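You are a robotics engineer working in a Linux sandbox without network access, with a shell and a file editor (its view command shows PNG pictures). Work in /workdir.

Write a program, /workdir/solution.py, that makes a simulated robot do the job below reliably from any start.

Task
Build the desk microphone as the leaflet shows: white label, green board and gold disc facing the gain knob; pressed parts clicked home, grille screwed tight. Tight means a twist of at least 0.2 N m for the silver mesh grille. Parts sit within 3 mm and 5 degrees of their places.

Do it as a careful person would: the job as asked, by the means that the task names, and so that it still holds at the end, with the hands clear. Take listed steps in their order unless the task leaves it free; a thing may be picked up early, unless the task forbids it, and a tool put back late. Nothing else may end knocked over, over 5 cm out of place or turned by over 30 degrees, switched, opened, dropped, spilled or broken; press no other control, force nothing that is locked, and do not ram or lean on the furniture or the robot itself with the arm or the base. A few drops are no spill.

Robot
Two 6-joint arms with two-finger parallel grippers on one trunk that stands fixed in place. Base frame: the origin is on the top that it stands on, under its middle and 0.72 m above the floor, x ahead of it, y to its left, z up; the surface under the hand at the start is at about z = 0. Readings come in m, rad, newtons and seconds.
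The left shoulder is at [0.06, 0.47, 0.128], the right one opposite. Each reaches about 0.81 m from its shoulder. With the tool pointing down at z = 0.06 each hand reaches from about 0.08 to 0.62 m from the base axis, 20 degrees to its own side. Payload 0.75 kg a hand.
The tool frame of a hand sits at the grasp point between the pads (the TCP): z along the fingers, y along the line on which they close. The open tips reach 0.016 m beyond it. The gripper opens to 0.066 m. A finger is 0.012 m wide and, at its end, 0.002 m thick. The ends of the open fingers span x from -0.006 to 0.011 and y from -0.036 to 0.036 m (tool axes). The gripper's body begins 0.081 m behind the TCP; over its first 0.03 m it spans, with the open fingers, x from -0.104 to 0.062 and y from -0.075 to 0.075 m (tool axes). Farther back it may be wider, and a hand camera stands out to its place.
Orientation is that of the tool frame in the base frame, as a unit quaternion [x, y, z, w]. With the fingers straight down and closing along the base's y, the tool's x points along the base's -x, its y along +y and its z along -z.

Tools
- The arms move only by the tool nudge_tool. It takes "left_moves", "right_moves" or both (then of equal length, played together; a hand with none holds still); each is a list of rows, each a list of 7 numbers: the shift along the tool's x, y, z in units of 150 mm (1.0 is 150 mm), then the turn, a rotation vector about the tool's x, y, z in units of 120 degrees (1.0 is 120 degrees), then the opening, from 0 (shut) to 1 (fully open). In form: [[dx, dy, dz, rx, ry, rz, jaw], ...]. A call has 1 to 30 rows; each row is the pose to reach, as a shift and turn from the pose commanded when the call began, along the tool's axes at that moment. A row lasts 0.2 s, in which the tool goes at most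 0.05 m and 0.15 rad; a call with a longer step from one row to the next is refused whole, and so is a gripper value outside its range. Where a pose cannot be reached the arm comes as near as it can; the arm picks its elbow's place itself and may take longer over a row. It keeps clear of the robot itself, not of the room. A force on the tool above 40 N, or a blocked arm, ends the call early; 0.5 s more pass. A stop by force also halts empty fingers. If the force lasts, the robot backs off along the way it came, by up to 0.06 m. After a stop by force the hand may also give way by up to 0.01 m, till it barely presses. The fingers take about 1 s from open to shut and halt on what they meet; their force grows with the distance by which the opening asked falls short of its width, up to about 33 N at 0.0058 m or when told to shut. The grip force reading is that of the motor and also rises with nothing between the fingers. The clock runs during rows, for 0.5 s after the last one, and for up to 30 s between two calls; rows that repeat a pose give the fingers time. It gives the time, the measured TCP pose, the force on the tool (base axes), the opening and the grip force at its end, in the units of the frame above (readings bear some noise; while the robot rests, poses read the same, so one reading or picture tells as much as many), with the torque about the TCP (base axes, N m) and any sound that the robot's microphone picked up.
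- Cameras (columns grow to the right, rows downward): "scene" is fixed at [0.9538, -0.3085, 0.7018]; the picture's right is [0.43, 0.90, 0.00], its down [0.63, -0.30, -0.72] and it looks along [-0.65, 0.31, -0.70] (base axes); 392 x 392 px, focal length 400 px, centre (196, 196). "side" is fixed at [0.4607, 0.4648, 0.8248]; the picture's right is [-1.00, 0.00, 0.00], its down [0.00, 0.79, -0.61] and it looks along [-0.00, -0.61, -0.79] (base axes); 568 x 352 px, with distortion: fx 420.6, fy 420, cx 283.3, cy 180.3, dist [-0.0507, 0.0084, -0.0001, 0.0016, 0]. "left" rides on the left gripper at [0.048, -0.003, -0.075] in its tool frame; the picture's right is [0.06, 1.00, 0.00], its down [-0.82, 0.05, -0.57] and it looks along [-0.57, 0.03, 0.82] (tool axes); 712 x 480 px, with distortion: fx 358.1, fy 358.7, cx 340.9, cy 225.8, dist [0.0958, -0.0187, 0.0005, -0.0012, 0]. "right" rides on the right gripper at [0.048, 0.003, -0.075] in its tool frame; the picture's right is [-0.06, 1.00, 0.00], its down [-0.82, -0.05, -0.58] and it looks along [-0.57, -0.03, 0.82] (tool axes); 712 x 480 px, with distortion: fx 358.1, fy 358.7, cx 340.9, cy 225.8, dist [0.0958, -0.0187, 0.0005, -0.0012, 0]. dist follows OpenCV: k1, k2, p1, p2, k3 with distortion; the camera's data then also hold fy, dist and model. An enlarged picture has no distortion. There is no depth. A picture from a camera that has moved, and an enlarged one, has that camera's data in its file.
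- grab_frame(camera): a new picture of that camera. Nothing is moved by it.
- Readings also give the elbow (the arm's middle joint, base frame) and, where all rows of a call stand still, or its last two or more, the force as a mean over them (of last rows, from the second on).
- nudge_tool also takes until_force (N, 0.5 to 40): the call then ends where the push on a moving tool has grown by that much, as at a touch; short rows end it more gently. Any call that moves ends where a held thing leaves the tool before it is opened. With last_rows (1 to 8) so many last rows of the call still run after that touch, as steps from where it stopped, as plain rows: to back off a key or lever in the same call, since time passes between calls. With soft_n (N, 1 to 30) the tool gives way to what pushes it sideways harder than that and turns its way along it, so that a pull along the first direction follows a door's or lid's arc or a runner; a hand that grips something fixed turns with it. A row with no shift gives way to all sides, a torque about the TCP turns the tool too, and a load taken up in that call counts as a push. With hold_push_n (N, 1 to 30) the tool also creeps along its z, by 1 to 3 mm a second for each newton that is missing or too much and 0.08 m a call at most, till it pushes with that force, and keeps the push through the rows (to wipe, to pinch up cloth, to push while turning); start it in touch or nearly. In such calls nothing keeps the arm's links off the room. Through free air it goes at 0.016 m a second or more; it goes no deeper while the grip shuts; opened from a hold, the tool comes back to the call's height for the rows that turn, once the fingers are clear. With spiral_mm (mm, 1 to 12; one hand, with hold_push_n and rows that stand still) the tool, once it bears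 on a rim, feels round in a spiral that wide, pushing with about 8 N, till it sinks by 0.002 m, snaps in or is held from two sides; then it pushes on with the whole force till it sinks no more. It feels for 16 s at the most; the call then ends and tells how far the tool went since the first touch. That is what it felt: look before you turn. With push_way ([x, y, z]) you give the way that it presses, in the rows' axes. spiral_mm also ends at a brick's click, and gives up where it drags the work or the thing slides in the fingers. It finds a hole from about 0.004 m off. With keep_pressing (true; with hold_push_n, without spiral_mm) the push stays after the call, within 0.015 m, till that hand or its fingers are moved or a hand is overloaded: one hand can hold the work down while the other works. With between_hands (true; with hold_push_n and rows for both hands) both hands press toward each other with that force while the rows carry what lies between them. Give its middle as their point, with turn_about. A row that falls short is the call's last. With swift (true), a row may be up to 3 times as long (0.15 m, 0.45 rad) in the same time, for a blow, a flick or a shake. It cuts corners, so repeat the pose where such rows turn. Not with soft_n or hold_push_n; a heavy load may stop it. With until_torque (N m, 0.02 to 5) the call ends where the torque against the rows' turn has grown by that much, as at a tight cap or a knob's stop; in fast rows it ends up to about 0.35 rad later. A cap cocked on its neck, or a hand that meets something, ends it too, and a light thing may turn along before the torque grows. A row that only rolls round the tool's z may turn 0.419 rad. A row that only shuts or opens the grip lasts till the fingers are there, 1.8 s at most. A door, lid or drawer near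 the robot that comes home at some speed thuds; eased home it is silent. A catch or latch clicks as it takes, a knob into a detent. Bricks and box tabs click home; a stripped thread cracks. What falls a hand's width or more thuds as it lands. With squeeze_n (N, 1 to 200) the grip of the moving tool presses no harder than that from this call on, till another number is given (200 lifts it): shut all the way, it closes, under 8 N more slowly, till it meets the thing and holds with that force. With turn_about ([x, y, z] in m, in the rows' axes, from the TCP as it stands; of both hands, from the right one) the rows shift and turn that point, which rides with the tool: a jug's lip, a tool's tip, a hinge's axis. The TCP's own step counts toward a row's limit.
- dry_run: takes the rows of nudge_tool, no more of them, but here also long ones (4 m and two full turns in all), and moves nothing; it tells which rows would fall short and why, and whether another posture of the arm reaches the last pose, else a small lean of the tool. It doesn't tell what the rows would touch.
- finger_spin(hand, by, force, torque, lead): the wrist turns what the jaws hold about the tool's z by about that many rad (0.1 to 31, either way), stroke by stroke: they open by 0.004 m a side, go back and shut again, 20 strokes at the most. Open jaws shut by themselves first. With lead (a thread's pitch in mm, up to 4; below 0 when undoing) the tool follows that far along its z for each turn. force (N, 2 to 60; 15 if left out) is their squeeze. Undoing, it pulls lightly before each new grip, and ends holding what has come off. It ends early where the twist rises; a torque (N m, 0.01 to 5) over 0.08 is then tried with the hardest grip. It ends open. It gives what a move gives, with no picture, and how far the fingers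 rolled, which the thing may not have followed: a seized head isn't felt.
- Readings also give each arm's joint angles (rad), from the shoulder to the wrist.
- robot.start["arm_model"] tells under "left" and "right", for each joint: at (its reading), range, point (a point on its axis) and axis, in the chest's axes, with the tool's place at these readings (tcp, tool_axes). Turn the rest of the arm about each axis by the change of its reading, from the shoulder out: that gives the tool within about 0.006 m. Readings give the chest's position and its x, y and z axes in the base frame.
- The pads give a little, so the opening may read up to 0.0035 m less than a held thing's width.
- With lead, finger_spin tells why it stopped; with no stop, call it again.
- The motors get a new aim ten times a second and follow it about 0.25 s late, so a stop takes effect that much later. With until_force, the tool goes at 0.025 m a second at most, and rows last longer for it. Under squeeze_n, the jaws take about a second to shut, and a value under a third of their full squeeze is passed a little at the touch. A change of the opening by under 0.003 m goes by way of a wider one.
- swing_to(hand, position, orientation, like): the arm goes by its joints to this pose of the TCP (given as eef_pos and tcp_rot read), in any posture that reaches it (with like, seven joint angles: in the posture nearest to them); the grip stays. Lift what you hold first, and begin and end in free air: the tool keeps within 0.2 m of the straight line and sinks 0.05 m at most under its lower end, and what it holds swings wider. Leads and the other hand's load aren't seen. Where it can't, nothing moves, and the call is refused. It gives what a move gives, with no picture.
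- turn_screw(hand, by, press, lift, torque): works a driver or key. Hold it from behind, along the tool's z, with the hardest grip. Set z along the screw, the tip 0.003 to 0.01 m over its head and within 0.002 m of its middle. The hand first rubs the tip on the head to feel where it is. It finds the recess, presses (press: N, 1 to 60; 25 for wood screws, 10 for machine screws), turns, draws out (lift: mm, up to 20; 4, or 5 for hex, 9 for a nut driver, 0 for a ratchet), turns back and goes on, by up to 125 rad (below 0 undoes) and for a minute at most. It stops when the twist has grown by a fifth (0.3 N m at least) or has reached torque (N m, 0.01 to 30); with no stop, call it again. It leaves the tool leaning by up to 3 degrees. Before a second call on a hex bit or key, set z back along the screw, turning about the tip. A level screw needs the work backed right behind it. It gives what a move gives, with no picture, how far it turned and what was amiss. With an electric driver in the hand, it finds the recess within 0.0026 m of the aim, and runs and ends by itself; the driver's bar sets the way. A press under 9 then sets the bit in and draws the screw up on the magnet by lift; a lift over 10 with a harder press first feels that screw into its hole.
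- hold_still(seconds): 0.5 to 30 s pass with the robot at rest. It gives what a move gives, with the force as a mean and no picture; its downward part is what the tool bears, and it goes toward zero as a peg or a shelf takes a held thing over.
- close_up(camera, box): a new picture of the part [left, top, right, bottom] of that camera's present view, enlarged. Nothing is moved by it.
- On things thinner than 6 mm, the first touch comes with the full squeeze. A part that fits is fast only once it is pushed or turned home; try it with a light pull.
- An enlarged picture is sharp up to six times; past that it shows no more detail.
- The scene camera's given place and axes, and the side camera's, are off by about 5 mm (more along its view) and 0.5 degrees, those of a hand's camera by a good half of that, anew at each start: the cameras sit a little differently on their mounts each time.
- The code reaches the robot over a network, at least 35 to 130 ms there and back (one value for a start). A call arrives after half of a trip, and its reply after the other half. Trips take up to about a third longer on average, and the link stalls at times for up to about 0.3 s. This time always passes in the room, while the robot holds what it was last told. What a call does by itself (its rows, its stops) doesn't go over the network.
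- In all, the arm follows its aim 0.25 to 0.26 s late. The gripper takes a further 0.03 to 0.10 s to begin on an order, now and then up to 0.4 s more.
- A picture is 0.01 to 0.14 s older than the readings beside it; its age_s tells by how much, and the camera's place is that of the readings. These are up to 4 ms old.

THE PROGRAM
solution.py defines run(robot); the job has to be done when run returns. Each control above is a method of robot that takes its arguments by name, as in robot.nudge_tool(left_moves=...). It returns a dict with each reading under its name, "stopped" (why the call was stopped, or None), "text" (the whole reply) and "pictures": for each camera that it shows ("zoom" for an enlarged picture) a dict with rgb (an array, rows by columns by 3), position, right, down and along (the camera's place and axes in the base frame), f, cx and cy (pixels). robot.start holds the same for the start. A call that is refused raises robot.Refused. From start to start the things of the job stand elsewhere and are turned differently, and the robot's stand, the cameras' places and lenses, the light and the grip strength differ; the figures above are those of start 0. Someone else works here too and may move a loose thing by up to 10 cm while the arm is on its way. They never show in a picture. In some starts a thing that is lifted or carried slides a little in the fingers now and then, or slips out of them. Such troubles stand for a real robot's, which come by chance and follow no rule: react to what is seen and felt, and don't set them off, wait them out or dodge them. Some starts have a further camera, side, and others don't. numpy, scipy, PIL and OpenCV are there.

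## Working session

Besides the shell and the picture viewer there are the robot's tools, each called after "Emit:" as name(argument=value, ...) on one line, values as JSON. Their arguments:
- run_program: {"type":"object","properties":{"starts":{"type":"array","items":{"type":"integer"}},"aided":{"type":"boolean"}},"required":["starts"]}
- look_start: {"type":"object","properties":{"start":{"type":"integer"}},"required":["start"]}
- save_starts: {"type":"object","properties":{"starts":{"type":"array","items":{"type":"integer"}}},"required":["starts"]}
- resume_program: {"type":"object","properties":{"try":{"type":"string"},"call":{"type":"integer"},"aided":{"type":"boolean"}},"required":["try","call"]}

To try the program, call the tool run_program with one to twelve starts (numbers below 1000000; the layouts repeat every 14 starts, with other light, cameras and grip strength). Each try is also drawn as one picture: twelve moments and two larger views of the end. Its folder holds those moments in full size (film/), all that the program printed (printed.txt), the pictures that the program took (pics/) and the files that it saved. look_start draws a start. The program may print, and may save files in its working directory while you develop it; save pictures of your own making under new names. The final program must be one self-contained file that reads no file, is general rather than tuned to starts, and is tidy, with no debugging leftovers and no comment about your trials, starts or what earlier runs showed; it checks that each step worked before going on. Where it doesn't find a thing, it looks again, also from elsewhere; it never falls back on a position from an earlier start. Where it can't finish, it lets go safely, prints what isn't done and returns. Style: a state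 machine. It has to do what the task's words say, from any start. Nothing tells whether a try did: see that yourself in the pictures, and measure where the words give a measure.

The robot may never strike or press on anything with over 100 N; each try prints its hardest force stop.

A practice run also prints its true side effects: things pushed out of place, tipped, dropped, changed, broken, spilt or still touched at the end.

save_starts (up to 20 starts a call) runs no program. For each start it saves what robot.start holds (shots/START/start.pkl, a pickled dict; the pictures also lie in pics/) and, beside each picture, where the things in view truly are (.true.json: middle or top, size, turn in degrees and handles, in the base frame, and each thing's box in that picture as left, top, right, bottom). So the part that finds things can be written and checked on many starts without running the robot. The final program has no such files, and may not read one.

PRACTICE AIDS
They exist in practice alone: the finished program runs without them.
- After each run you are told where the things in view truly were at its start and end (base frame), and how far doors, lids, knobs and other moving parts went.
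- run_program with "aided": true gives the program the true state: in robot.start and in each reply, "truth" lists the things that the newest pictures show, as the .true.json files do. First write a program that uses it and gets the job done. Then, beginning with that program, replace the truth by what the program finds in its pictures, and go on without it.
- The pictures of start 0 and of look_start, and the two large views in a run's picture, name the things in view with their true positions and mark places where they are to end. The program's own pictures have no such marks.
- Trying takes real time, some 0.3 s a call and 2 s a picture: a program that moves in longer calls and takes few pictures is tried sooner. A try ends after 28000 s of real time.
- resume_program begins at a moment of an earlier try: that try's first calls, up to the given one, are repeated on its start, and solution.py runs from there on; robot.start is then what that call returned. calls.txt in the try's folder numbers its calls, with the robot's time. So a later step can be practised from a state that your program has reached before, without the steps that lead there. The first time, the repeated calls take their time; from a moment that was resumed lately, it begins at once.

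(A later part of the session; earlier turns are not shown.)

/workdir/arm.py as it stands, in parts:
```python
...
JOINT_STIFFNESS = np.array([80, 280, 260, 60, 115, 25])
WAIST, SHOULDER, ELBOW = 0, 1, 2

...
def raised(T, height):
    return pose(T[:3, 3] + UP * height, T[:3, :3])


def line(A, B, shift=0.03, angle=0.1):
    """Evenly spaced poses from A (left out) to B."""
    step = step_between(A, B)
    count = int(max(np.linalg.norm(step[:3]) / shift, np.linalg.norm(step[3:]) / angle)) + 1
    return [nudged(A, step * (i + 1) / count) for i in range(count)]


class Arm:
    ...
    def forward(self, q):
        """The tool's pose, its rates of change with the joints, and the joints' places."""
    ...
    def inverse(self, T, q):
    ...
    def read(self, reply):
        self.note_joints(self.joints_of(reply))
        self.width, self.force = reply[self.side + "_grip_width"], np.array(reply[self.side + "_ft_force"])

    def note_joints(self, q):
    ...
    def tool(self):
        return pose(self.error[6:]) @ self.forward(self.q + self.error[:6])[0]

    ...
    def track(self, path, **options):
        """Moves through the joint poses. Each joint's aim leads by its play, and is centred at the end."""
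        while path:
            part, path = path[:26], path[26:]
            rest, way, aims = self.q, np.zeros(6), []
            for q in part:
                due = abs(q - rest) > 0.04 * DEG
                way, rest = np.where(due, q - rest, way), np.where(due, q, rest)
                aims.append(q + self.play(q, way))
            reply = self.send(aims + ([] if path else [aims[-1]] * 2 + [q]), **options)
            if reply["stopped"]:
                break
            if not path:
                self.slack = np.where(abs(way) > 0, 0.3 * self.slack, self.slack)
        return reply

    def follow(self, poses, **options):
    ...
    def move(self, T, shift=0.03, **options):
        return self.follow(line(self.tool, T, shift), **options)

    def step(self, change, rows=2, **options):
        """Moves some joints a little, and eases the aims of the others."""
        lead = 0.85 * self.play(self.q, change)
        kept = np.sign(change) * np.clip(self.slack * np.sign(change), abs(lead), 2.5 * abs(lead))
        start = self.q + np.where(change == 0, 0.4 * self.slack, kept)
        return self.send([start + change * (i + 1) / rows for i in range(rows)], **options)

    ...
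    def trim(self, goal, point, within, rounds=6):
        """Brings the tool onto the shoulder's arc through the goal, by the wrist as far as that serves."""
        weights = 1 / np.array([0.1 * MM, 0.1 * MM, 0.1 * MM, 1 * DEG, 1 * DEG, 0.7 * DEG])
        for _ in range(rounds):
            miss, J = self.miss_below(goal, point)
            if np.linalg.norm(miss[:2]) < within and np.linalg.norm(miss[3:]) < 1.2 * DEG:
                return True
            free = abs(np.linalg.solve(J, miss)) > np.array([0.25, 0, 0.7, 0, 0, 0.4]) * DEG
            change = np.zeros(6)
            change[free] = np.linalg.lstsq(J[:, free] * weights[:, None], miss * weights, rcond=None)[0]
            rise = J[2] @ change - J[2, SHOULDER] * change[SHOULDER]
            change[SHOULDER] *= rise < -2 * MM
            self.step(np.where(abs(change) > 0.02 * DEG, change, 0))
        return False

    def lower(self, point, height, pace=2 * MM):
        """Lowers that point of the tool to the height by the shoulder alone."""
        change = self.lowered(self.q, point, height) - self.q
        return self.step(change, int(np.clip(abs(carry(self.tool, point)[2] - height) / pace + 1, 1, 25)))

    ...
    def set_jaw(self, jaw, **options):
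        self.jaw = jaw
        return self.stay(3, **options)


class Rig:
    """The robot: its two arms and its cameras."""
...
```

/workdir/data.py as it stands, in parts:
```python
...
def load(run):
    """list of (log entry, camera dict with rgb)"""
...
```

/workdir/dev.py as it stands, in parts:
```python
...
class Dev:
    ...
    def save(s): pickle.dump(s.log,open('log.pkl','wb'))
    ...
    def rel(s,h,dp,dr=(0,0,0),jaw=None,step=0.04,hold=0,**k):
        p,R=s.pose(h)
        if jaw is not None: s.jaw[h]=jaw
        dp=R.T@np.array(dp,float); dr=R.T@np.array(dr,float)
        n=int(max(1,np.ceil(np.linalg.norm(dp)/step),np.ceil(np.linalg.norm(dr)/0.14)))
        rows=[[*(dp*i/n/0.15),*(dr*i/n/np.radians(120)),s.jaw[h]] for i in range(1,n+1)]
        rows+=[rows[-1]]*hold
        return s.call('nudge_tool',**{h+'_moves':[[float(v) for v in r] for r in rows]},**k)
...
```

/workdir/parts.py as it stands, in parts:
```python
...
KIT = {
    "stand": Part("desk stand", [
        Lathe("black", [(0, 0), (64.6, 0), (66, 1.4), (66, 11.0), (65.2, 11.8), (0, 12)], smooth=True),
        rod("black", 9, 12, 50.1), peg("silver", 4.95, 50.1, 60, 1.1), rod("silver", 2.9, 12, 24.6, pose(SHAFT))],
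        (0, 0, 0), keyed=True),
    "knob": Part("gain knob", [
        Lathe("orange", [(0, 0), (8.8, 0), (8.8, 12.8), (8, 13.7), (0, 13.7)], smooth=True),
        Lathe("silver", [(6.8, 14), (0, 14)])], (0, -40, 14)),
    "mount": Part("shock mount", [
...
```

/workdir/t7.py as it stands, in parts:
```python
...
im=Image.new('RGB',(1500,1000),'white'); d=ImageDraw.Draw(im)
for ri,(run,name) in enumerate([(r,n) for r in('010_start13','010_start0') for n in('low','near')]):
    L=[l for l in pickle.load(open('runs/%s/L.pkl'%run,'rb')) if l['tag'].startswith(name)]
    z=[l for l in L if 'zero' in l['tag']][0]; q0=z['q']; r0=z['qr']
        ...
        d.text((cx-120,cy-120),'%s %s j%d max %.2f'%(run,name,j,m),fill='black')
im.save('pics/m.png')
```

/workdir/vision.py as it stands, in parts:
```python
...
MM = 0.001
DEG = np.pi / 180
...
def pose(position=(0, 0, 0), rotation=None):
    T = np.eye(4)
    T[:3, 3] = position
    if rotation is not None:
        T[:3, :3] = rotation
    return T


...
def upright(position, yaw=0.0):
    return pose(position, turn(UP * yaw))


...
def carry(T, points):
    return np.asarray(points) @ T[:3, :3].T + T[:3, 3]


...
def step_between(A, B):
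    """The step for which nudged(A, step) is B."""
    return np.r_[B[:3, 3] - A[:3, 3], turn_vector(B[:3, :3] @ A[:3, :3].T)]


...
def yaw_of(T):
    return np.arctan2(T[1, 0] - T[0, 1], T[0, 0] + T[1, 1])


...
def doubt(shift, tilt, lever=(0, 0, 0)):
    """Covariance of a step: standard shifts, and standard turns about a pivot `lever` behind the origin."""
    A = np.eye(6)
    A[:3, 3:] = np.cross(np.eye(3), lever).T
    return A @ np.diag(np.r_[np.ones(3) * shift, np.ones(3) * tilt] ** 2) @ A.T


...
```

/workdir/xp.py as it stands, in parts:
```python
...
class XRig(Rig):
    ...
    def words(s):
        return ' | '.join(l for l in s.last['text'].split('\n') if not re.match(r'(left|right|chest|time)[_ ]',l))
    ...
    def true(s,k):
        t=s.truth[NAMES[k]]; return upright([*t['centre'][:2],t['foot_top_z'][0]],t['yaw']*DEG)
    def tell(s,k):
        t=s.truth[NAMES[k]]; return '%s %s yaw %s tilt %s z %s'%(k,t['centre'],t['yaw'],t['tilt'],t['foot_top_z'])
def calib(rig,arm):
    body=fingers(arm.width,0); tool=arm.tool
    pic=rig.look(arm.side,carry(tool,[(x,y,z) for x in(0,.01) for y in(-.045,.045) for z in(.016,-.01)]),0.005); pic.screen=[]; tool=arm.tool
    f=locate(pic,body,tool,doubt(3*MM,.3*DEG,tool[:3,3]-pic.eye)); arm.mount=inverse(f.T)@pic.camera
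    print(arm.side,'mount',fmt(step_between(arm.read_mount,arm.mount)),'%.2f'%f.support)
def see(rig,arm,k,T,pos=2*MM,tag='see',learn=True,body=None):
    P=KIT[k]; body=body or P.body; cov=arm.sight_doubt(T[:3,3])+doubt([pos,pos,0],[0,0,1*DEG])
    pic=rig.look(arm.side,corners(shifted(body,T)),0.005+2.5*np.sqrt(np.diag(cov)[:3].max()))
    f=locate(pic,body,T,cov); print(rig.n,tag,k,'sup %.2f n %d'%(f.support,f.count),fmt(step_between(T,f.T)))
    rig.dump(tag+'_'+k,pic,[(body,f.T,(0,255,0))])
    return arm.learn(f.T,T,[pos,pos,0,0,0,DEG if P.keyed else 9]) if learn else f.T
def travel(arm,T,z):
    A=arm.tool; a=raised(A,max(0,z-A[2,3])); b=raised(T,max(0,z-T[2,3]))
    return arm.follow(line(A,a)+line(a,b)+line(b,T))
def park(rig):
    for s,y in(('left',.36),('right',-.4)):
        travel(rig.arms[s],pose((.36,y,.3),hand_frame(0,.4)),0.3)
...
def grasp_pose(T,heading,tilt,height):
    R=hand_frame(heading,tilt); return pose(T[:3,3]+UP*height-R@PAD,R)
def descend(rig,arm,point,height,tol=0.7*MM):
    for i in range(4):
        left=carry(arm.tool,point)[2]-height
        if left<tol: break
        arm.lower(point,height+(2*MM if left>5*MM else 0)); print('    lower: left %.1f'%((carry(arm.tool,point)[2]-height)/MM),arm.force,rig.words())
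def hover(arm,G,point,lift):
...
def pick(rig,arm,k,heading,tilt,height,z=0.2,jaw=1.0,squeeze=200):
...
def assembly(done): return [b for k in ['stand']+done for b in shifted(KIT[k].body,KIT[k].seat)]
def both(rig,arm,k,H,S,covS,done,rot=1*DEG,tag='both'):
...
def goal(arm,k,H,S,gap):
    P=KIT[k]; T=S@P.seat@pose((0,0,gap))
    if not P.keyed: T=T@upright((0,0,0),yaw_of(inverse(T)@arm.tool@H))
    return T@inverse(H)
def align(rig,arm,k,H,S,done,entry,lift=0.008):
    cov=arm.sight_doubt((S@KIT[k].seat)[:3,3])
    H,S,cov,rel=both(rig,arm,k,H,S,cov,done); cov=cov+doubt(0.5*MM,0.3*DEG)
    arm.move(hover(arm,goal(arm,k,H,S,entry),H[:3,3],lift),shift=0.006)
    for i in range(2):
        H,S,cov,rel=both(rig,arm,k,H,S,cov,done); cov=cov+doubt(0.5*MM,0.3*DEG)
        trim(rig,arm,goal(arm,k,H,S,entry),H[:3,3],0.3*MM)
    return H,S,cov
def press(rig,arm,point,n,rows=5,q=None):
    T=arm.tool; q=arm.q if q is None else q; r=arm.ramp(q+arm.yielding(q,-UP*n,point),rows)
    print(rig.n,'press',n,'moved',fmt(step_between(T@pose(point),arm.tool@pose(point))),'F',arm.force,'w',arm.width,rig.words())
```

```bash
cd /workdir && cat $(ls -d runs/*|tail -1)/printed.txt
```

```text
right mount -0.1 1.0 1.1 -0.0 0.2 -0.1 0.82
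5 see stand sup 0.77 n 355 1.4 0.9 -2.6 -0.1 -1.0 -1.3
9 see knob sup 0.47 n 231 -0.5 -1.2 1.9 -0.4 -0.2 0.1
12 see knob sup 0.50 n 235 0.5 0.2 -0.3 0.3 -0.4 0.0
    trim 0.5 2.5 -0.0 0.4 0.1 0.3 -> 0.1 -0.1 -0.0 -0.3 0.2 -0.2 calls 1 True height 23.1
    lower: left 1.9 [-2.5 -3.3  1.5] 
    lower: left 1.1 [-0.2 -1.2  2.8] 
    lower: left 0.5 [-1.  -1.9  3.7] 
  at 1.6 1.8 0.5 0.8 -0.5 -0.0
17 see knob sup 0.54 n 253 -0.3 -0.3 0.2 0.3 -0.5 0.0
  grip 0.0169 28.2 
20 held knob sup 0.59 n 224 -2.0 -1.3 1.5 -0.1 -1.3 -0.1 w 0.0169
22 both knob sup 0.57/152 0.59/205 dH 0.0 0.0 -0.1 -0.1 0.1 0.0 dS -1.9 0.0 -0.6 0.3 -0.1 -0.6 REL -1.1 1.6 35.2 -0.3 0.7 0.0 sd 0.1 0.1 0.2 0.1 0.2 0.2
24 both knob sup 0.57/152 0.59/116 dH 0.0 0.0 0.0 -0.1 -0.0 0.0 dS 0.1 -0.0 -0.2 0.2 0.2 -0.2 REL -0.2 -0.9 18.0 -0.3 -0.5 0.0 sd 0.1 0.1 0.2 0.2 0.3 0.2
    trim 0.3 2.0 -0.0 0.5 0.1 0.0 -> -0.3 -0.6 -0.0 -0.2 -0.1 -0.0 calls 6 False height 8.1
31 both knob sup 0.56/152 0.58/146 dH -0.0 0.0 0.0 0.0 -0.1 -0.0 dS 0.1 -0.1 0.4 -0.1 0.1 0.1 REL 1.4 0.7 18.4 0.3 -1.1 0.0 sd 0.1 0.1 0.2 0.1 0.2 0.2
    trim 0.3 -0.2 -0.0 -0.3 0.1 0.0 -> -0.3 -0.1 -0.0 -0.4 -0.0 0.1 calls 6 False height 7.4
    lower: left 3.4 [-2.5 -2.6  2.7] 
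    lower: left 0.2 [-1.7 -1.7  3.3] 
40 entry knob sup 0.56/152 0.59/94 dH 0.0 0.0 -0.0 -0.1 0.1 0.0 dS -0.2 -0.0 0.1 -0.4 0.1 -0.3 REL -0.0 0.6 12.1 0.5 -0.6 0.0 sd 0.2 0.2 0.3 0.4 0.3 0.4
  F [-3.2 -4.2  1.5] 
42 down knob sup 0.56/152 0.66/80 dH 0.0 0.0 -0.0 -0.0 0.0 0.0 dS 0.3 -0.0 -0.3 -0.2 0.1 -0.0 REL -0.5 0.2 9.4 0.6 -0.6 0.0 sd 0.4 0.5 0.7 0.5 0.4 0.6
  F [-3.4 -4.5  1.2] 
44 down knob sup 0.55/152 0.67/77 dH 0.0 -0.0 -0.0 0.2 0.0 -0.1 dS 0.1 0.4 -0.2 -0.2 0.0 -0.1 REL -0.8 -0.2 7.6 0.4 -0.7 0.0 sd 0.5 0.6 0.9 0.6 0.5 0.8
  F [-2.6 -3.9  1.6] 
46 down knob sup 0.56/152 0.68/77 dH -0.0 0.0 0.1 -0.1 0.0 0.0 dS 0.3 0.0 -0.1 -0.1 -0.0 -0.0 REL -1.0 -0.2 6.7 0.5 -0.5 0.0 sd 0.5 0.7 1.1 0.6 0.5 0.9
47 press 5 moved 0.7 0.7 -1.1 0.0 -0.1 0.1 F [-0.7 -1.1  0.6] w 0.0169 
48 pushed knob sup 0.55/152 0.67/78 dH 0.0 -0.0 -0.0 0.2 -0.0 -0.1 dS -0.2 -0.0 -0.2 -0.0 0.1 0.0 REL -0.9 -0.3 5.7 0.2 -0.8 0.0 sd 0.6 0.8 1.2 0.7 0.5 1.0
    knob [0.303, -0.042, 0.033] yaw 48.0 tilt 1 z [0.026, 0.04] stand [0.274, -0.014, 0.037] yaw 48.0 tilt 0 z [0.007, 0.067]
49 press 8 moved 0.8 0.5 -0.3 0.1 0.1 -0.1 F [2.1 3.5 4.9] w 0.0169 
50 pushed knob sup 0.55/152 0.67/78 dH -0.0 -0.0 0.0 -0.0 -0.0 0.0 dS 0.1 0.0 -0.1 -0.1 -0.0 -0.0 REL -1.0 -0.3 5.5 0.3 -0.8 0.0 sd 0.7 0.8 1.3 0.8 0.6 1.1
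    knob [0.303, -0.042, 0.032] yaw 48.0 tilt 1 z [0.025, 0.04] stand [0.274, -0.014, 0.037] yaw 48.0 tilt 0 z [0.007, 0.067]
51 press 11 moved 0.8 0.9 -0.8 0.1 -0.0 -0.1 F [ 1.3  0.9 11.3] w 0.0169 heard: snap
52 pushed knob sup 0.55/151 0.66/78 dH -0.1 -0.0 0.1 0.0 -0.3 -0.0 dS -0.2 -0.1 -0.0 0.0 0.0 0.0 REL -0.5 -0.1 4.6 0.4 -1.1 0.0 sd 0.7 0.9 1.3 0.8 0.6 1.2
    knob [0.303, -0.041, 0.032] yaw 49.0 tilt 1 z [0.024, 0.039] stand [0.274, -0.014, 0.037] yaw 48.0 tilt 0 z [0.007, 0.067]
53 press 14 moved 0.8 0.5 0.0 0.1 -0.0 -0.2 F [ 0.8  1.3 13.5] w 0.0169 
54 pushed knob sup 0.57/151 0.67/77 dH -0.1 0.0 0.0 0.0 -0.6 -0.0 dS -0.0 0.1 0.0 0.0 0.0 -0.0 REL -0.5 -0.1 4.5 0.6 -1.6 0.0 sd 0.7 0.9 1.4 0.9 0.6 1.3
    knob [0.303, -0.041, 0.032] yaw 49.0 tilt 0 z [0.025, 0.039] stand [0.274, -0.014, 0.037] yaw 48.0 tilt 0 z [0.007, 0.067]
55 press 18 moved 0.8 0.4 0.0 0.0 -0.1 0.1 F [ 0.8  1.6 17.4] w 0.0169 
56 pushed knob sup 0.55/151 0.66/78 dH -0.1 -0.0 0.0 0.0 -0.1 -0.0 dS 0.1 0.0 -0.1 0.0 0.0 -0.0 REL -0.5 -0.1 4.6 0.5 -1.7 0.0 sd 0.8 1.0 1.4 0.9 0.7 1.4
    knob [0.303, -0.041, 0.032] yaw 50.0 tilt 0 z [0.025, 0.039] stand [0.274, -0.014, 0.037] yaw 48.0 tilt 0 z [0.007, 0.067]
57 press 22 moved 0.8 0.3 -0.0 0.1 0.0 0.0 F [-2.  -2.  16.9] w 0.0169 
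58 pushed knob sup 0.56/151 0.67/78 dH -0.1 0.0 -0.1 -0.0 -0.1 0.0 dS 0.0 -0.0 0.0 0.0 -0.0 0.0 REL -0.5 -0.1 4.6 0.5 -1.7 0.0 sd 0.8 1.0 1.5 0.9 0.7 1.5
    knob [0.303, -0.041, 0.032] yaw 50.0 tilt 0 z [0.025, 0.039] stand [0.274, -0.014, 0.037] yaw 48.0 tilt 0 z [0.007, 0.067]
59 press 27 moved 0.8 0.3 -0.2 0.1 -0.0 0.1 F [ 1.6  4.  23.3] w 0.0169 
60 pushed knob sup 0.55/150 0.66/78 dH -0.2 0.0 -0.1 -0.1 -0.3 0.0 dS -0.0 -0.2 -0.1 0.1 0.0 0.0 REL -0.6 -0.1 4.7 0.6 -1.8 0.0 sd 0.9 1.1 1.5 1.0 0.7 1.5
    knob [0.303, -0.041, 0.032] yaw 50.0 tilt 0 z [0.025, 0.039] stand [0.274, -0.014, 0.037] yaw 48.0 tilt 0 z [0.007, 0.067]
61 press 0 moved 0.8 0.7 0.0 0.1 0.0 -0.2 F [-1.1 -3.  -1.6] w 0.0169 

64 see stand sup 0.60 n 501 -0.3 0.2 0.4 0.5 -0.8 1.6
    knob [0.303, -0.041, 0.032] yaw 50.0 tilt 0 z [0.025, 0.039] stand [0.274, -0.014, 0.037] yaw 48.0 tilt 0 z [0.007, 0.067]
68 see mount sup 0.68 n 624 -1.4 -1.0 -0.9 -0.2 -0.2 -0.7
71 see mount sup 0.62 n 1039 0.6 -0.0 0.0 -0.1 -0.1 -0.1
    trim 1.2 1.1 -0.0 0.2 -0.1 -0.0 -> 0.3 -0.3 -0.0 0.0 0.1 0.4 calls 2 True height 28.5
    lower: left 3.1 [ 0.4 -0.1  2.6] 
    lower: left -1.2 [ 0.1 -2.5  2.2] 
  at -0.9 0.3 -1.2 -0.1 0.0 -1.0
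76 see mount sup 0.64 n 839 0.3 -0.1 -0.0 -0.1 -0.2 0.5
  grip 0.0551 28.1 
79 held mount sup 0.64 n 915 -0.8 1.5 0.5 -0.3 -0.2 -0.5 w 0.0551
81 both mount sup 0.65/960 0.68/138 dH -0.6 -0.0 2.2 0.0 -4.1 -0.1 dS -1.3 0.4 -0.8 0.1 -0.2 -1.0 REL -0.6 0.9 31.6 2.8 -2.5 1.2 sd 0.0 0.1 0.2 0.1 0.0 0.7
83 both mount sup 0.63/962 0.70/127 dH -0.0 -0.0 0.0 0.0 -0.0 -0.0 dS -0.3 0.1 0.0 -0.1 -0.2 0.0 REL -0.0 0.9 18.2 0.6 -0.7 0.0 sd 0.1 0.3 0.1 0.2 0.1 0.8
    trim 1.2 0.2 -0.0 -0.1 -0.4 -0.0 -> -0.5 0.2 -0.0 0.2 -0.3 -0.0 calls 6 False height 8.8
90 both mount sup 0.64/962 0.72/126 dH -0.0 -0.0 0.0 0.0 -0.0 0.0 dS 0.2 -0.4 0.1 0.2 0.3 0.0 REL 0.1 0.6 19.0 -0.2 -0.6 0.1 sd 0.1 0.4 0.1 0.2 0.1 0.9
    trim 0.9 0.5 -0.0 0.6 0.1 -0.1 -> -0.4 0.4 -0.0 0.3 0.2 -0.0 calls 6 False height 7.3
    lower: left 3.2 [-0.1  0.1  4. ] 
    lower: left -2.1 [-3.2 -8.4 -1.4] 
99 entry mount sup 0.62/962 0.69/140 dH 0.0 -0.0 -0.0 0.0 0.0 0.0 dS -0.2 0.5 -0.1 -0.3 -0.2 0.7 REL -1.6 -1.3 9.2 -0.3 0.1 -0.7 sd 0.2 0.3 0.1 0.2 0.1 0.5
  F [-0.6 -1.3  2.7] 
101 down mount sup 0.64/962 0.70/141 dH -0.0 0.0 0.0 0.0 -0.0 -0.0 dS -0.0 -0.1 0.1 0.0 -0.0 0.1 REL -1.5 -1.4 9.1 -0.3 0.1 -0.8 sd 0.2 0.3 0.1 0.2 0.1 0.4
  F [-2.  -1.2  2.7] 
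103 down mount sup 0.64/962 0.69/143 dH -0.0 0.0 -0.0 -0.0 -0.0 0.0 dS 0.3 -0.1 -0.1 -0.0 -0.0 -0.0 REL -1.3 -1.4 8.8 -0.5 0.1 -0.8 sd 0.2 0.3 0.1 0.2 0.1 0.4
  F [-3.9 -5.3  5.2] 
105 down mount sup 0.64/962 0.70/141 dH -0.0 -0.0 0.0 0.0 -0.0 -0.0 dS -0.0 -0.2 -0.0 0.1 0.0 0.0 REL -0.8 -0.9 8.5 -0.6 0.1 -0.7 sd 0.2 0.4 0.1 0.3 0.1 0.5
106 press 5 moved 1.0 1.1 -2.0 -0.0 -0.1 0.1 F [3.5 7.2 1.8] w 0.0551 
107 pushed mount sup 0.64/962 0.68/150 dH -0.0 -0.0 0.0 0.0 -0.0 -0.0 dS 0.0 -0.1 0.2 -0.0 0.1 0.2 REL -0.7 -0.7 6.1 -0.9 0.1 -0.7 sd 0.2 0.3 0.1 0.2 0.1 0.4
    mount [0.274, -0.015, 0.078] yaw 47.0 tilt 1 z [0.062, 0.095] stand [0.274, -0.014, 0.037] yaw 48.0 tilt 0 z [0.007, 0.067]
108 press 8 moved 1.1 0.8 -0.3 0.0 -0.3 0.2 F [4.2 5.9 4.8] w 0.0551 
109 pushed mount sup 0.64/962 0.67/153 dH -0.0 -0.0 0.0 0.0 -0.0 -0.0 dS -0.0 0.1 0.1 0.0 0.0 0.1 REL -0.7 -0.7 5.6 -1.3 0.0 -0.5 sd 0.2 0.3 0.1 0.2 0.1 0.4
    mount [0.273, -0.015, 0.078] yaw 47.0 tilt 1 z [0.061, 0.094] stand [0.274, -0.015, 0.037] yaw 47.0 tilt 0 z [0.007, 0.067]
110 press 11 moved 0.6 0.3 -2.2 -0.2 -0.2 0.1 F [1.  2.9 4. ] w 0.0551 
111 pushed mount sup 0.64/962 0.66/162 dH -0.0 -0.0 -0.0 0.0 -0.0 0.0 dS -0.0 -0.6 -0.2 0.1 0.0 0.3 REL -0.6 -0.6 3.4 -1.8 0.2 -0.6 sd 0.2 0.3 0.1 0.2 0.2 0.3
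    mount [0.273, -0.015, 0.075] yaw 47.0 tilt 2 z [0.058, 0.092] stand [0.274, -0.015, 0.037] yaw 47.0 tilt 0 z [0.007, 0.067]
112 press 14 moved 0.7 0.8 -2.2 -0.1 0.2 -0.1 F [ 4.4  7.8 14.1] w 0.0551 heard: snap
113 pushed mount sup 0.64/970 0.70/167 dH -0.1 -0.0 0.0 -0.0 -0.2 0.0 dS -0.3 -0.4 0.3 0.3 0.0 0.4 REL 0.0 0.1 1.0 -1.8 0.5 -1.1 sd 0.2 0.3 0.1 0.2 0.2 0.3
    mount [0.273, -0.015, 0.073] yaw 47.0 tilt 1 z [0.056, 0.09] stand [0.274, -0.015, 0.037] yaw 47.0 tilt 0 z [0.007, 0.067]
114 press 18 moved 1.1 0.2 -0.3 0.1 0.0 -0.1 F [ 3.3  5.9 16.2] w 0.0551 
115 pushed mount sup 0.63/970 0.70/166 dH -0.1 0.1 -0.0 -0.1 -0.1 0.0 dS -0.1 -0.3 -0.1 0.1 -0.0 0.2 REL 0.2 0.2 1.0 -1.7 0.6 -1.4 sd 0.2 0.3 0.1 0.2 0.2 0.3
    mount [0.273, -0.015, 0.073] yaw 47.0 tilt 1 z [0.056, 0.09] stand [0.274, -0.015, 0.037] yaw 47.0 tilt 0 z [0.007, 0.067]
116 press 22 moved 1.0 0.2 -0.2 0.0 0.0 -0.0 F [ 0.9 -1.1 18. ] w 0.0551 
117 pushed mount sup 0.64/971 0.71/164 dH -0.0 0.0 -0.0 -0.0 -0.1 0.0 dS -0.1 -0.2 0.0 0.1 -0.0 0.1 REL 0.4 0.2 1.1 -1.7 0.7 -1.5 sd 0.2 0.3 0.1 0.2 0.2 0.3
    mount [0.273, -0.015, 0.073] yaw 47.0 tilt 1 z [0.056, 0.09] stand [0.273, -0.015, 0.037] yaw 47.0 tilt 0 z [0.007, 0.067]
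118 press 27 moved 0.9 0.2 -0.3 0.1 0.1 -0.1 F [ 1.6  2.3 24.6] w 0.0551 
119 pushed mount sup 0.64/978 0.70/166 dH -0.1 0.1 -0.0 -0.1 -0.2 0.0 dS 0.3 -0.4 -0.2 0.1 -0.0 0.1 REL 0.5 0.3 1.0 -1.6 0.8 -1.7 sd 0.2 0.3 0.1 0.2 0.2 0.3
    mount [0.273, -0.015, 0.073] yaw 47.0 tilt 1 z [0.057, 0.09] stand [0.273, -0.015, 0.037] yaw 47.0 tilt 0 z [0.007, 0.067]
120 press 0 moved 0.5 0.4 0.1 0.0 0.0 -0.0 F [-0.7 -2.2 -3.5] w 0.0551 

123 see stand sup 0.59 n 688 -0.3 -0.5 1.4 -1.2 0.0 -0.5
    mount [0.273, -0.015, 0.073] yaw 47.0 tilt 0 z [0.057, 0.089] stand [0.273, -0.015, 0.037] yaw 47.0 tilt 0 z [0.007, 0.067]
```

```bash
cd /workdir
cat > t8.py <<'EOF'
import pickle,numpy as np,sys
from arm import *
from PIL import Image, ImageDraw
np.set_printoptions(linewidth=200,suppress=True,precision=2)
class R: pass
rb=R(); rb.start=pickle.load(open('shots/13/start.pkl','rb'))
rig=Rig(rb); arm=rig.arms['right']
D=180/np.pi
Keff=np.array([1.7,2.8,2.4,.8,1.3,.35])
im=Image.new('RGB',(1500,1000),'white'); d=ImageDraw.Draw(im)
for ri,(run,name) in enumerate([(r,n) for r in('010_start13','010_start0') for n in('low','near')]):
    L=[l for l in pickle.load(open('runs/%s/L.pkl'%run,'rb')) if l['tag'].startswith(name)]
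    i0=[i for i,l in enumerate(L) if 'zero' in l['tag']][0]; L=L[i0:]; E=[]; C=[]
    for l in L:
        T=arm.forward(l['q'])[0]; q=l['qr']; now,J,_=arm.forward(q); W=J.T/np.repeat([.04*MM,.1*DEG],3)**2
        q=q+np.linalg.solve(W@J+np.eye(6)/(.05*DEG)**2,W@step_between(now,T))
        T,J,P=arm.forward(q); p=T[:3,3]-.2*T[:3,2]; J[:3]+=np.cross(J[3:].T,p-T[:3,3]).T
        tau=-J.T@np.r_[l['F'],l['M']]; real=q+tau/Keff*DEG
        A=arm.forward(l['aim'])[0]; E.append(step_between(np.eye(4),inverse(A)@arm.forward(real)[0])/np.repeat([MM,DEG],3)); C.append(step_between(np.eye(4),inverse(arm.forward(L[0]['aim'])[0])@A)/np.repeat([MM,DEG],3))
    E=np.array(E); C=np.array(C)
    for j in range(6):
        cx,cy=10+250*j,125+250*ri; m=5 if j<3 else 1
        d.line([(cx,cy),(cx+230,cy)],fill='gray')
        d.line([(cx+3.3*i,cy-100*v/m/4) for i,v in enumerate(C[:,j])],fill='green')
        d.line([(cx+3.3*i,cy-100*v/m) for i,v in enumerate(E[:,j])],fill='red')
        d.text((cx,cy-120),'%s %s %s  100px=%d'%(run,name,'x y z rx ry rz'.split()[j],m),fill='black')
im.save('pics/m.png')
EOF
python3 t8.py
```

```text
(no output)
```

View /workdir/pics/m.png

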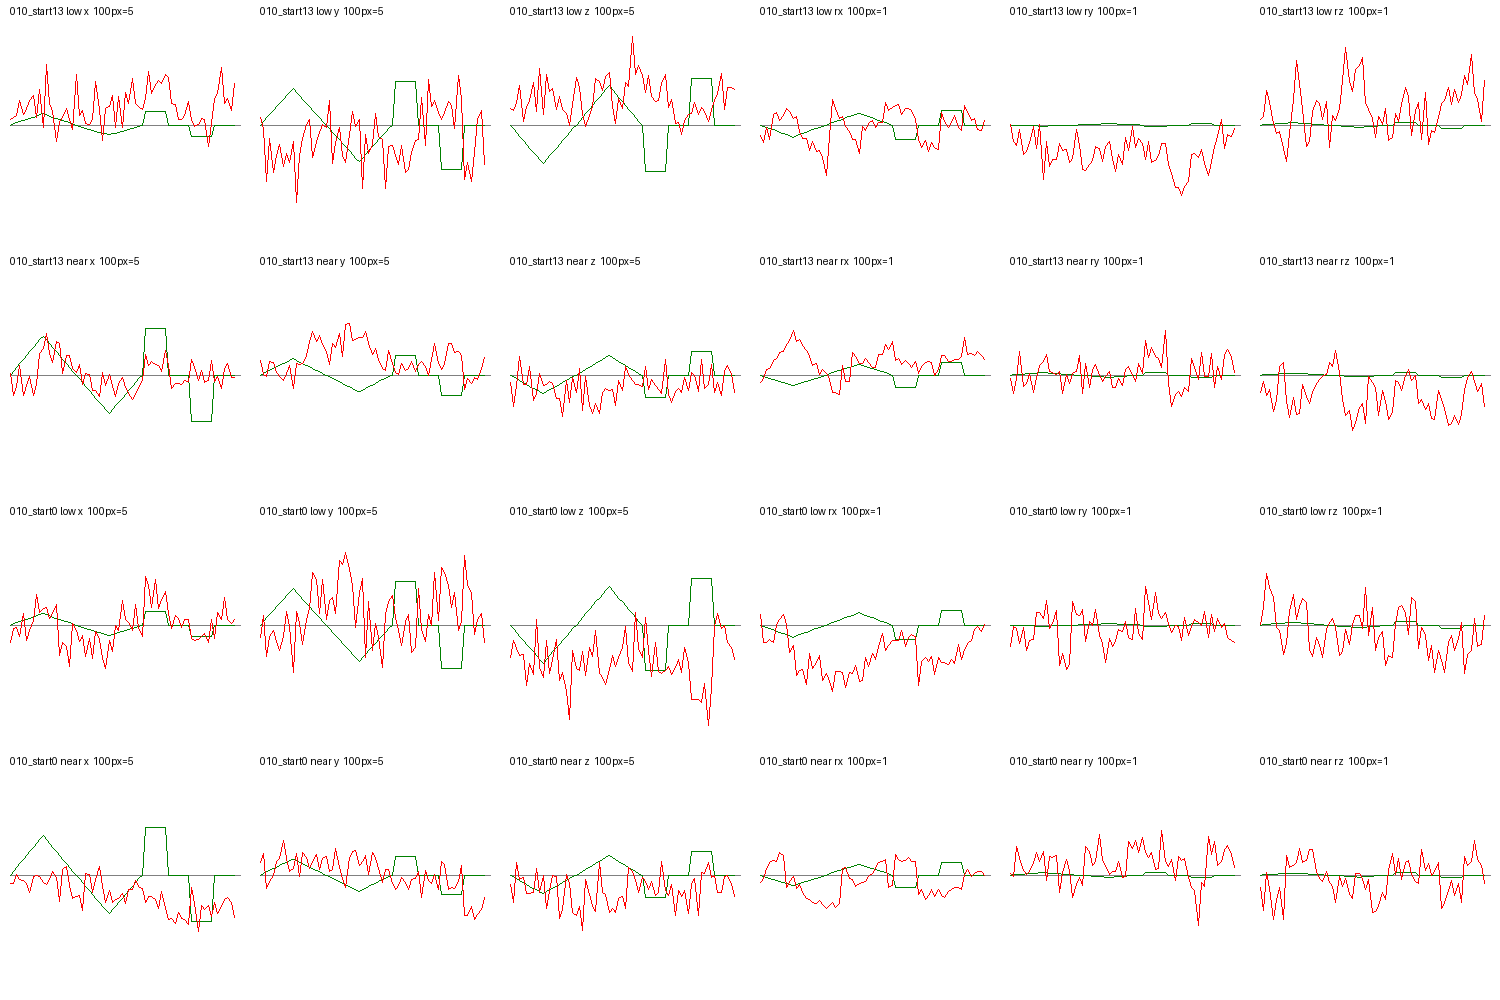

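```bash
cd /workdir && python3 - <<'EOF'
s=open('arm.py').read()
s=s.replace('''WAIST, SHOULDER''','''FRICTION_READING = np.array([1.7, 2.8, 2.4, 0.8, 1.3, 0.35]) / DEG
WAIST, SHOULDER''')
s=s.replace('''        self.width, self.force = reply[self.side + "_grip_width"], np.array(reply[self.side + "_ft_force"])
''','''        self.width, self.moment = reply[self.side + "_grip_width"], np.array(reply[self.side + "_moment"])
        self.force = np.array(reply.get(self.side + "_mean force", reply[self.side + "_ft_force"]))

    def feel_slack(self):
        """In free air the force reading is the joints' friction, which tells how far each aim leads."""
        _, J, points = self.forward(self.q)
        wrist = self.forward(self.q)[0] @ (0, 0, -0.2, 1)
        torques = -np.cross(J[3:].T, wrist[:3] - points) @ self.force - J[3:].T @ self.moment
        self.slack = self.slack + np.array([0.5, 0.7, 0.8, 0.7, 0.9, 0.6]) * (torques / FRICTION_READING - self.slack)
''')
s=s.replace('''            if not path:
                self.slack = np.where(abs(way) > 0, 0.3 * self.slack, self.slack)
''','''            if not path:
                self.slack = np.clip(self.slack, -0.3 * DEG, 0.3 * DEG)
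                self.feel_slack()
''')
s=s.replace('''            self.step(np.where(abs(change) > 0.02 * DEG, change, 0))
''','''            self.step(np.where(abs(change) > 0.02 * DEG, change, 0))
            self.feel_slack()
''')
open('arm.py','w').write(s)
s=open('parts.py').read()
s=s.replace('(0, -40, 14)),','(0, -40, 18)),')
open('parts.py','w').write(s)
s=open('xp.py').read()
s+='''
def insert(rig,arm,k,H,done,entry,z,forces=(6,10,14,18,23,28),heading=None):
    S=rig.true('stand'); P=KIT[k]; G=goal(arm,k,H,S,entry+0.025)
    if heading is not None:
        C=S@P.seat; G=C@upright((0,0,0),heading-np.arctan2(G[1,2],G[0,2]))@inverse(C)@G
    travel(arm,G,z)
    H,S,cov=align(rig,arm,k,H,S,done,entry); p=H[:3,3]; seat=(S@P.seat)[2,3]
    descend(rig,arm,p,seat+entry+1*MM); H,S,cov,rel=both(rig,arm,k,H,S,cov+doubt(1*MM,0.5*DEG),done,2*DEG,'entry')
    for i in range(2):
        arm.lower(p,carry(arm.tool,p)[2]-2.5*MM); print('  F',arm.force,rig.words()); H,S,cov,rel=both(rig,arm,k,H,S,cov+doubt(1*MM,0.5*DEG),done,2*DEG,'down')
    while rel[2]>8*MM:
        z0=rel[2]; arm.move(goal(arm,k,H,S,max(rel[2]-0.015,0.004)),shift=0.003); print('  F',arm.force,rig.words()); H,S,cov,rel=both(rig,arm,k,H,S,cov+doubt(1*MM,0.5*DEG),done,2*DEG,'slide')
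        if z0-rel[2]<2*MM: break
    for n in forces:
        press(rig,arm,p,n); snap='snap' in rig.words(); H,S,cov,rel=both(rig,arm,k,H,S,cov+doubt(1*MM,0.5*DEG),done,2*DEG,'pushed'); print('   ',rig.tell(k),rig.tell('stand'))
        if snap: break
    press(rig,arm,p,0)
    arm.set_jaw(1.0); print(rig.words()); arm.move(arm.tool@pose((0,0,-0.02)),shift=0.01); arm.move(raised(arm.tool,0.04)@pose((0,0,-0.03)),shift=0.01); done.append(k)
    see(rig,arm,'stand',S,body=assembly(done),learn=False); print('   ',rig.tell(k),rig.tell('stand'))
def start_arm(rig,side):
    arm=rig.arms[side]; S=rig.true('stand'); rad=np.arctan2(*(S[:3,3]-arm.shoulder)[1::-1])
    travel(arm,grasp_pose(S,rad,25*DEG,0.03)@pose((0.02,0,-0.11 if side=='right' else -0.24)),0.3); calib(rig,arm)
    see(rig,arm,'stand',S,3*MM); return arm,rad
'''
s=s.replace("arm.lower(point,height+(2*MM if left>5*MM else 0)); print(","arm.lower(point,height+(2*MM if left>5*MM else 0)); arm.feel_slack(); print(")
s=s.replace("H[:3,3],0.3*MM)","H[:3,3],0.5*MM)")
open('xp.py','w').write(s)
EOF
cat > solution.py <<'EOF'
import sys; sys.path.insert(0,'/workdir')
from xp import *
def run(robot):
    rig=XRig(robot); park(rig); arm,rad=start_arm(rig,'right'); done=[]
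    for k,hd,tilt,height,entry,z in (('knob',rad+0.3,20,7,6.8,0.16),('mount',rad+0.5,25,20,10,0.16),('chassis',rad+0.3,35,84,9.5,0.24),('tube',rad+0.0,35,40,66.5,0.28)):
        H=pick(rig,arm,k,hd,tilt*DEG,height*MM,z=z)
        insert(rig,arm,k,H,done,entry*MM,z)
    park(rig); arm,rad=start_arm(rig,'left')
    for k,hd,tilt,height,entry,z in (('ring',rad+0.2,30,6,16.5,0.26),('capsule',yaw_of(rig.true('stand'))-np.pi/2,30,27,7,0.26)):
        H=pick(rig,arm,k,hd,tilt*DEG,height*MM,z=z)
        insert(rig,arm,k,H,done,entry*MM,z)
EOF
```

```text
(no output)
```

Emit:
run_program(starts=[13], aided=true)

```text
start 13: the program ran to its end; ended at 407 s after 337 calls; force stops 0; side effects: none; picture: runs/015_start13/film.png
truly, at the start (base frame, m): microphone desk stand middle [0.274, -0.014, 0.037], turned 48.0 degrees; blue body tube middle [0.174, -0.241, 0.032], turned 48.0 degrees; gold trim ring middle [0.427, 0.035, 0.012], turned 48.0 degrees; red foam windscreen middle [0.492, 0.105, 0.036], turned 48.0 degrees; orange gain knob middle [0.245, -0.164, 0.014], turned 48.0 degrees; black shock mount middle [0.165, -0.104, 0.023], turned 48.0 degrees; microphone chassis middle [0.101, -0.174, 0.056], turned 48.0 degrees; gold microphone capsule middle [0.354, 0.103, 0.027], turned 48.0 degrees; silver mesh grille middle [0.418, 0.173, 0.036], turned 48.0 degrees; leaflet middle [0.154, 0.234, 0.133], turned 47.0 degrees; microphone kit board middle [0.303, -0.041, 0.004], turned 48.0 degrees; folded purple t-shirt middle [0.502, 0.461, 0.031], turned 46.0 degrees; folded purple t-shirt middle [0.503, 0.453, 0.01], turned 44.0 degrees
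truly, at the end (base frame, m): microphone desk stand middle [0.273, -0.016, 0.037], turned 47.0 degrees; blue body tube middle [0.274, -0.016, 0.124], turned 50.0 degrees; gold trim ring middle [0.427, 0.035, 0.012], turned 48.0 degrees; red foam windscreen middle [0.491, 0.105, 0.036], turned 48.0 degrees; orange gain knob middle [0.302, -0.044, 0.032], turned 52.0 degrees; black shock mount middle [0.273, -0.016, 0.073], turned 47.0 degrees; microphone chassis middle [0.273, -0.016, 0.126], turned 46.0 degrees; gold microphone capsule middle [0.353, 0.102, 0.027], turned 48.0 degrees; silver mesh grille middle [0.417, 0.172, 0.036], turned 48.0 degrees; microphone kit board middle [0.303, -0.042, 0.004], turned 48.0 degrees; leaflet middle [0.154, 0.234, 0.133], turned 47.0 degrees; orange t-shirt middle [-0.16, -0.22, 0.028], its own corners (two of the hem, then the upper outer ends) [[-0.115, -0.331, 0.002], [-0.122, -0.176, 0.001], [-0.121, -0.205, 0.017], [-0.19, -0.304, 0.001]], the middle of its top edge [-0.193, -0.156, 0.006], 21% lying open
dS 0.8 -1.3 1.6 0.1 0.2 -0.0 REL 1.9 4.2 -3.8 2.1 -1.7 2.7 sd 0.3 0.2 0.4 0.3 0.3 1.4
321 press 6 moved -2.1 1.1 -5.1 0.7 0.4 -0.4 F [ 0.7 -2.1  4.2] w 0.0 
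322 pushed capsule sup 0.30/69 0.04/449 dH -3.2 0.3 0.3 -0.4 -3.9 -0.4 dS 0.7 0.5 0.2 0.3 -0.3 -0.0 REL 0.0 3.4 -8.1 -1.1 -1.5 2.7 sd 0.3 0.3 0.5 0.2 0.2 1.5
    capsule [0.353, 0.102, 0.027] yaw 48.0 tilt 0 z [0.007, 0.047] stand [0.273, -0.016, 0.037] yaw 47.0 tilt 0 z [0.007, 0.067]
323 press 10 moved -2.4 2.2 -9.7 1.1 0.8 0.1 F [0.7 1.1 2.3] w 0.0 
324 pushed capsule sup 0.38/54 0.05/325 dH -5.3 1.2 -0.2 -1.3 -6.3 -0.4 dS 0.2 0.4 0.7 0.2 -0.0 0.0 REL 0.2 1.5 -16.2 -6.3 -2.3 3.3 sd 0.4 0.3 0.5 0.2 0.2 1.5
    capsule [0.353, 0.102, 0.027] yaw 48.0 tilt 0 z [0.007, 0.047] stand [0.273, -0.016, 0.037] yaw 47.0 tilt 0 z [0.007, 0.067]
325 press 14 moved -4.7 3.7 -16.3 2.0 1.5 -0.1 F [-0.1  0.7  1.6] w 0.0 
326 pushed capsule sup 0.42/62 0.10/167 dH -0.7 -0.5 0.1 0.9 -0.7 -1.9 dS 1.6 3.0 -0.1 0.3 0.3 0.4 REL -4.4 5.4 -33.5 -4.9 -1.4 4.3 sd 0.2 0.2 0.2 0.1 0.2 1.1
    capsule [0.353, 0.102, 0.027] yaw 48.0 tilt 0 z [0.007, 0.047] stand [0.273, -0.016, 0.037] yaw 47.0 tilt 0 z [0.007, 0.067]
327 press 18 moved -4.9 6.5 -20.5 2.6 1.7 0.1 F [ 0.4 -1.   3.7] w 0.0 
328 pushed capsule sup 0.07/73 0.11/211 dH 1.0 -0.4 0.8 0.4 0.7 0.8 dS -0.3 0.9 -0.8 0.3 -0.4 0.0 REL -4.4 12.9 -54.7 -1.1 -1.9 3.5 sd 0.5 0.3 0.3 0.2 0.2 1.2
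    capsule [0.353, 0.102, 0.027] yaw 48.0 tilt 0 z [0.007, 0.047] stand [0.273, -0.016, 0.037] yaw 47.0 tilt 0 z [0.007, 0.067]
329 press 23 moved -6.0 7.7 -26.5 3.4 2.0 0.3 F [ 1.4 -1.   4.4] w 0.0 
330 pushed capsule sup 0.11/46 0.05/154 dH -1.3 0.1 -0.7 0.2 -1.0 -0.7 dS -0.8 -2.5 0.5 -0.9 0.6 -0.0 REL 0.2 22.2 -81.3 1.8 -3.8 4.3 sd 0.6 0.5 0.3 0.3 0.2 1.3
    capsule [0.353, 0.102, 0.027] yaw 48.0 tilt 0 z [0.007, 0.047] stand [0.273, -0.016, 0.037] yaw 47.0 tilt 0 z [0.007, 0.067]
331 press 28 moved -7.1 9.8 -30.1 3.7 2.3 0.2 F [-0.7 -0.2  2.9] w 0.0 
332 pushed capsule sup 0.09/47 0.05/65 dH 0.7 3.7 0.1 -4.5 0.7 1.1 dS -0.8 0.1 -1.0 -0.0 0.1 -0.0 REL 7.0 33.2 -110.5 6.0 -10.0 4.5 sd 1.0 1.0 0.6 0.5 0.4 1.4
    capsule [0.353, 0.102, 0.027] yaw 48.0 tilt 0 z [0.007, 0.047] stand [0.273, -0.016, 0.037] yaw 47.0 tilt 0 z [0.007, 0.067]
333 press 0 moved -1.3 1.7 -1.5 0.4 0.4 -0.2 F [-1.6  7.6 -2.4] w 0.0 

337 see stand sup 0.07 n 597 -4.6 10.0 -2.8 0.3 0.4 0.1
    capsule [0.353, 0.102, 0.027] yaw 48.0 tilt 0 z [0.007, 0.047] stand [0.273, -0.016, 0.037] yaw 47.0 tilt 0 z [0.007, 0.067]
```

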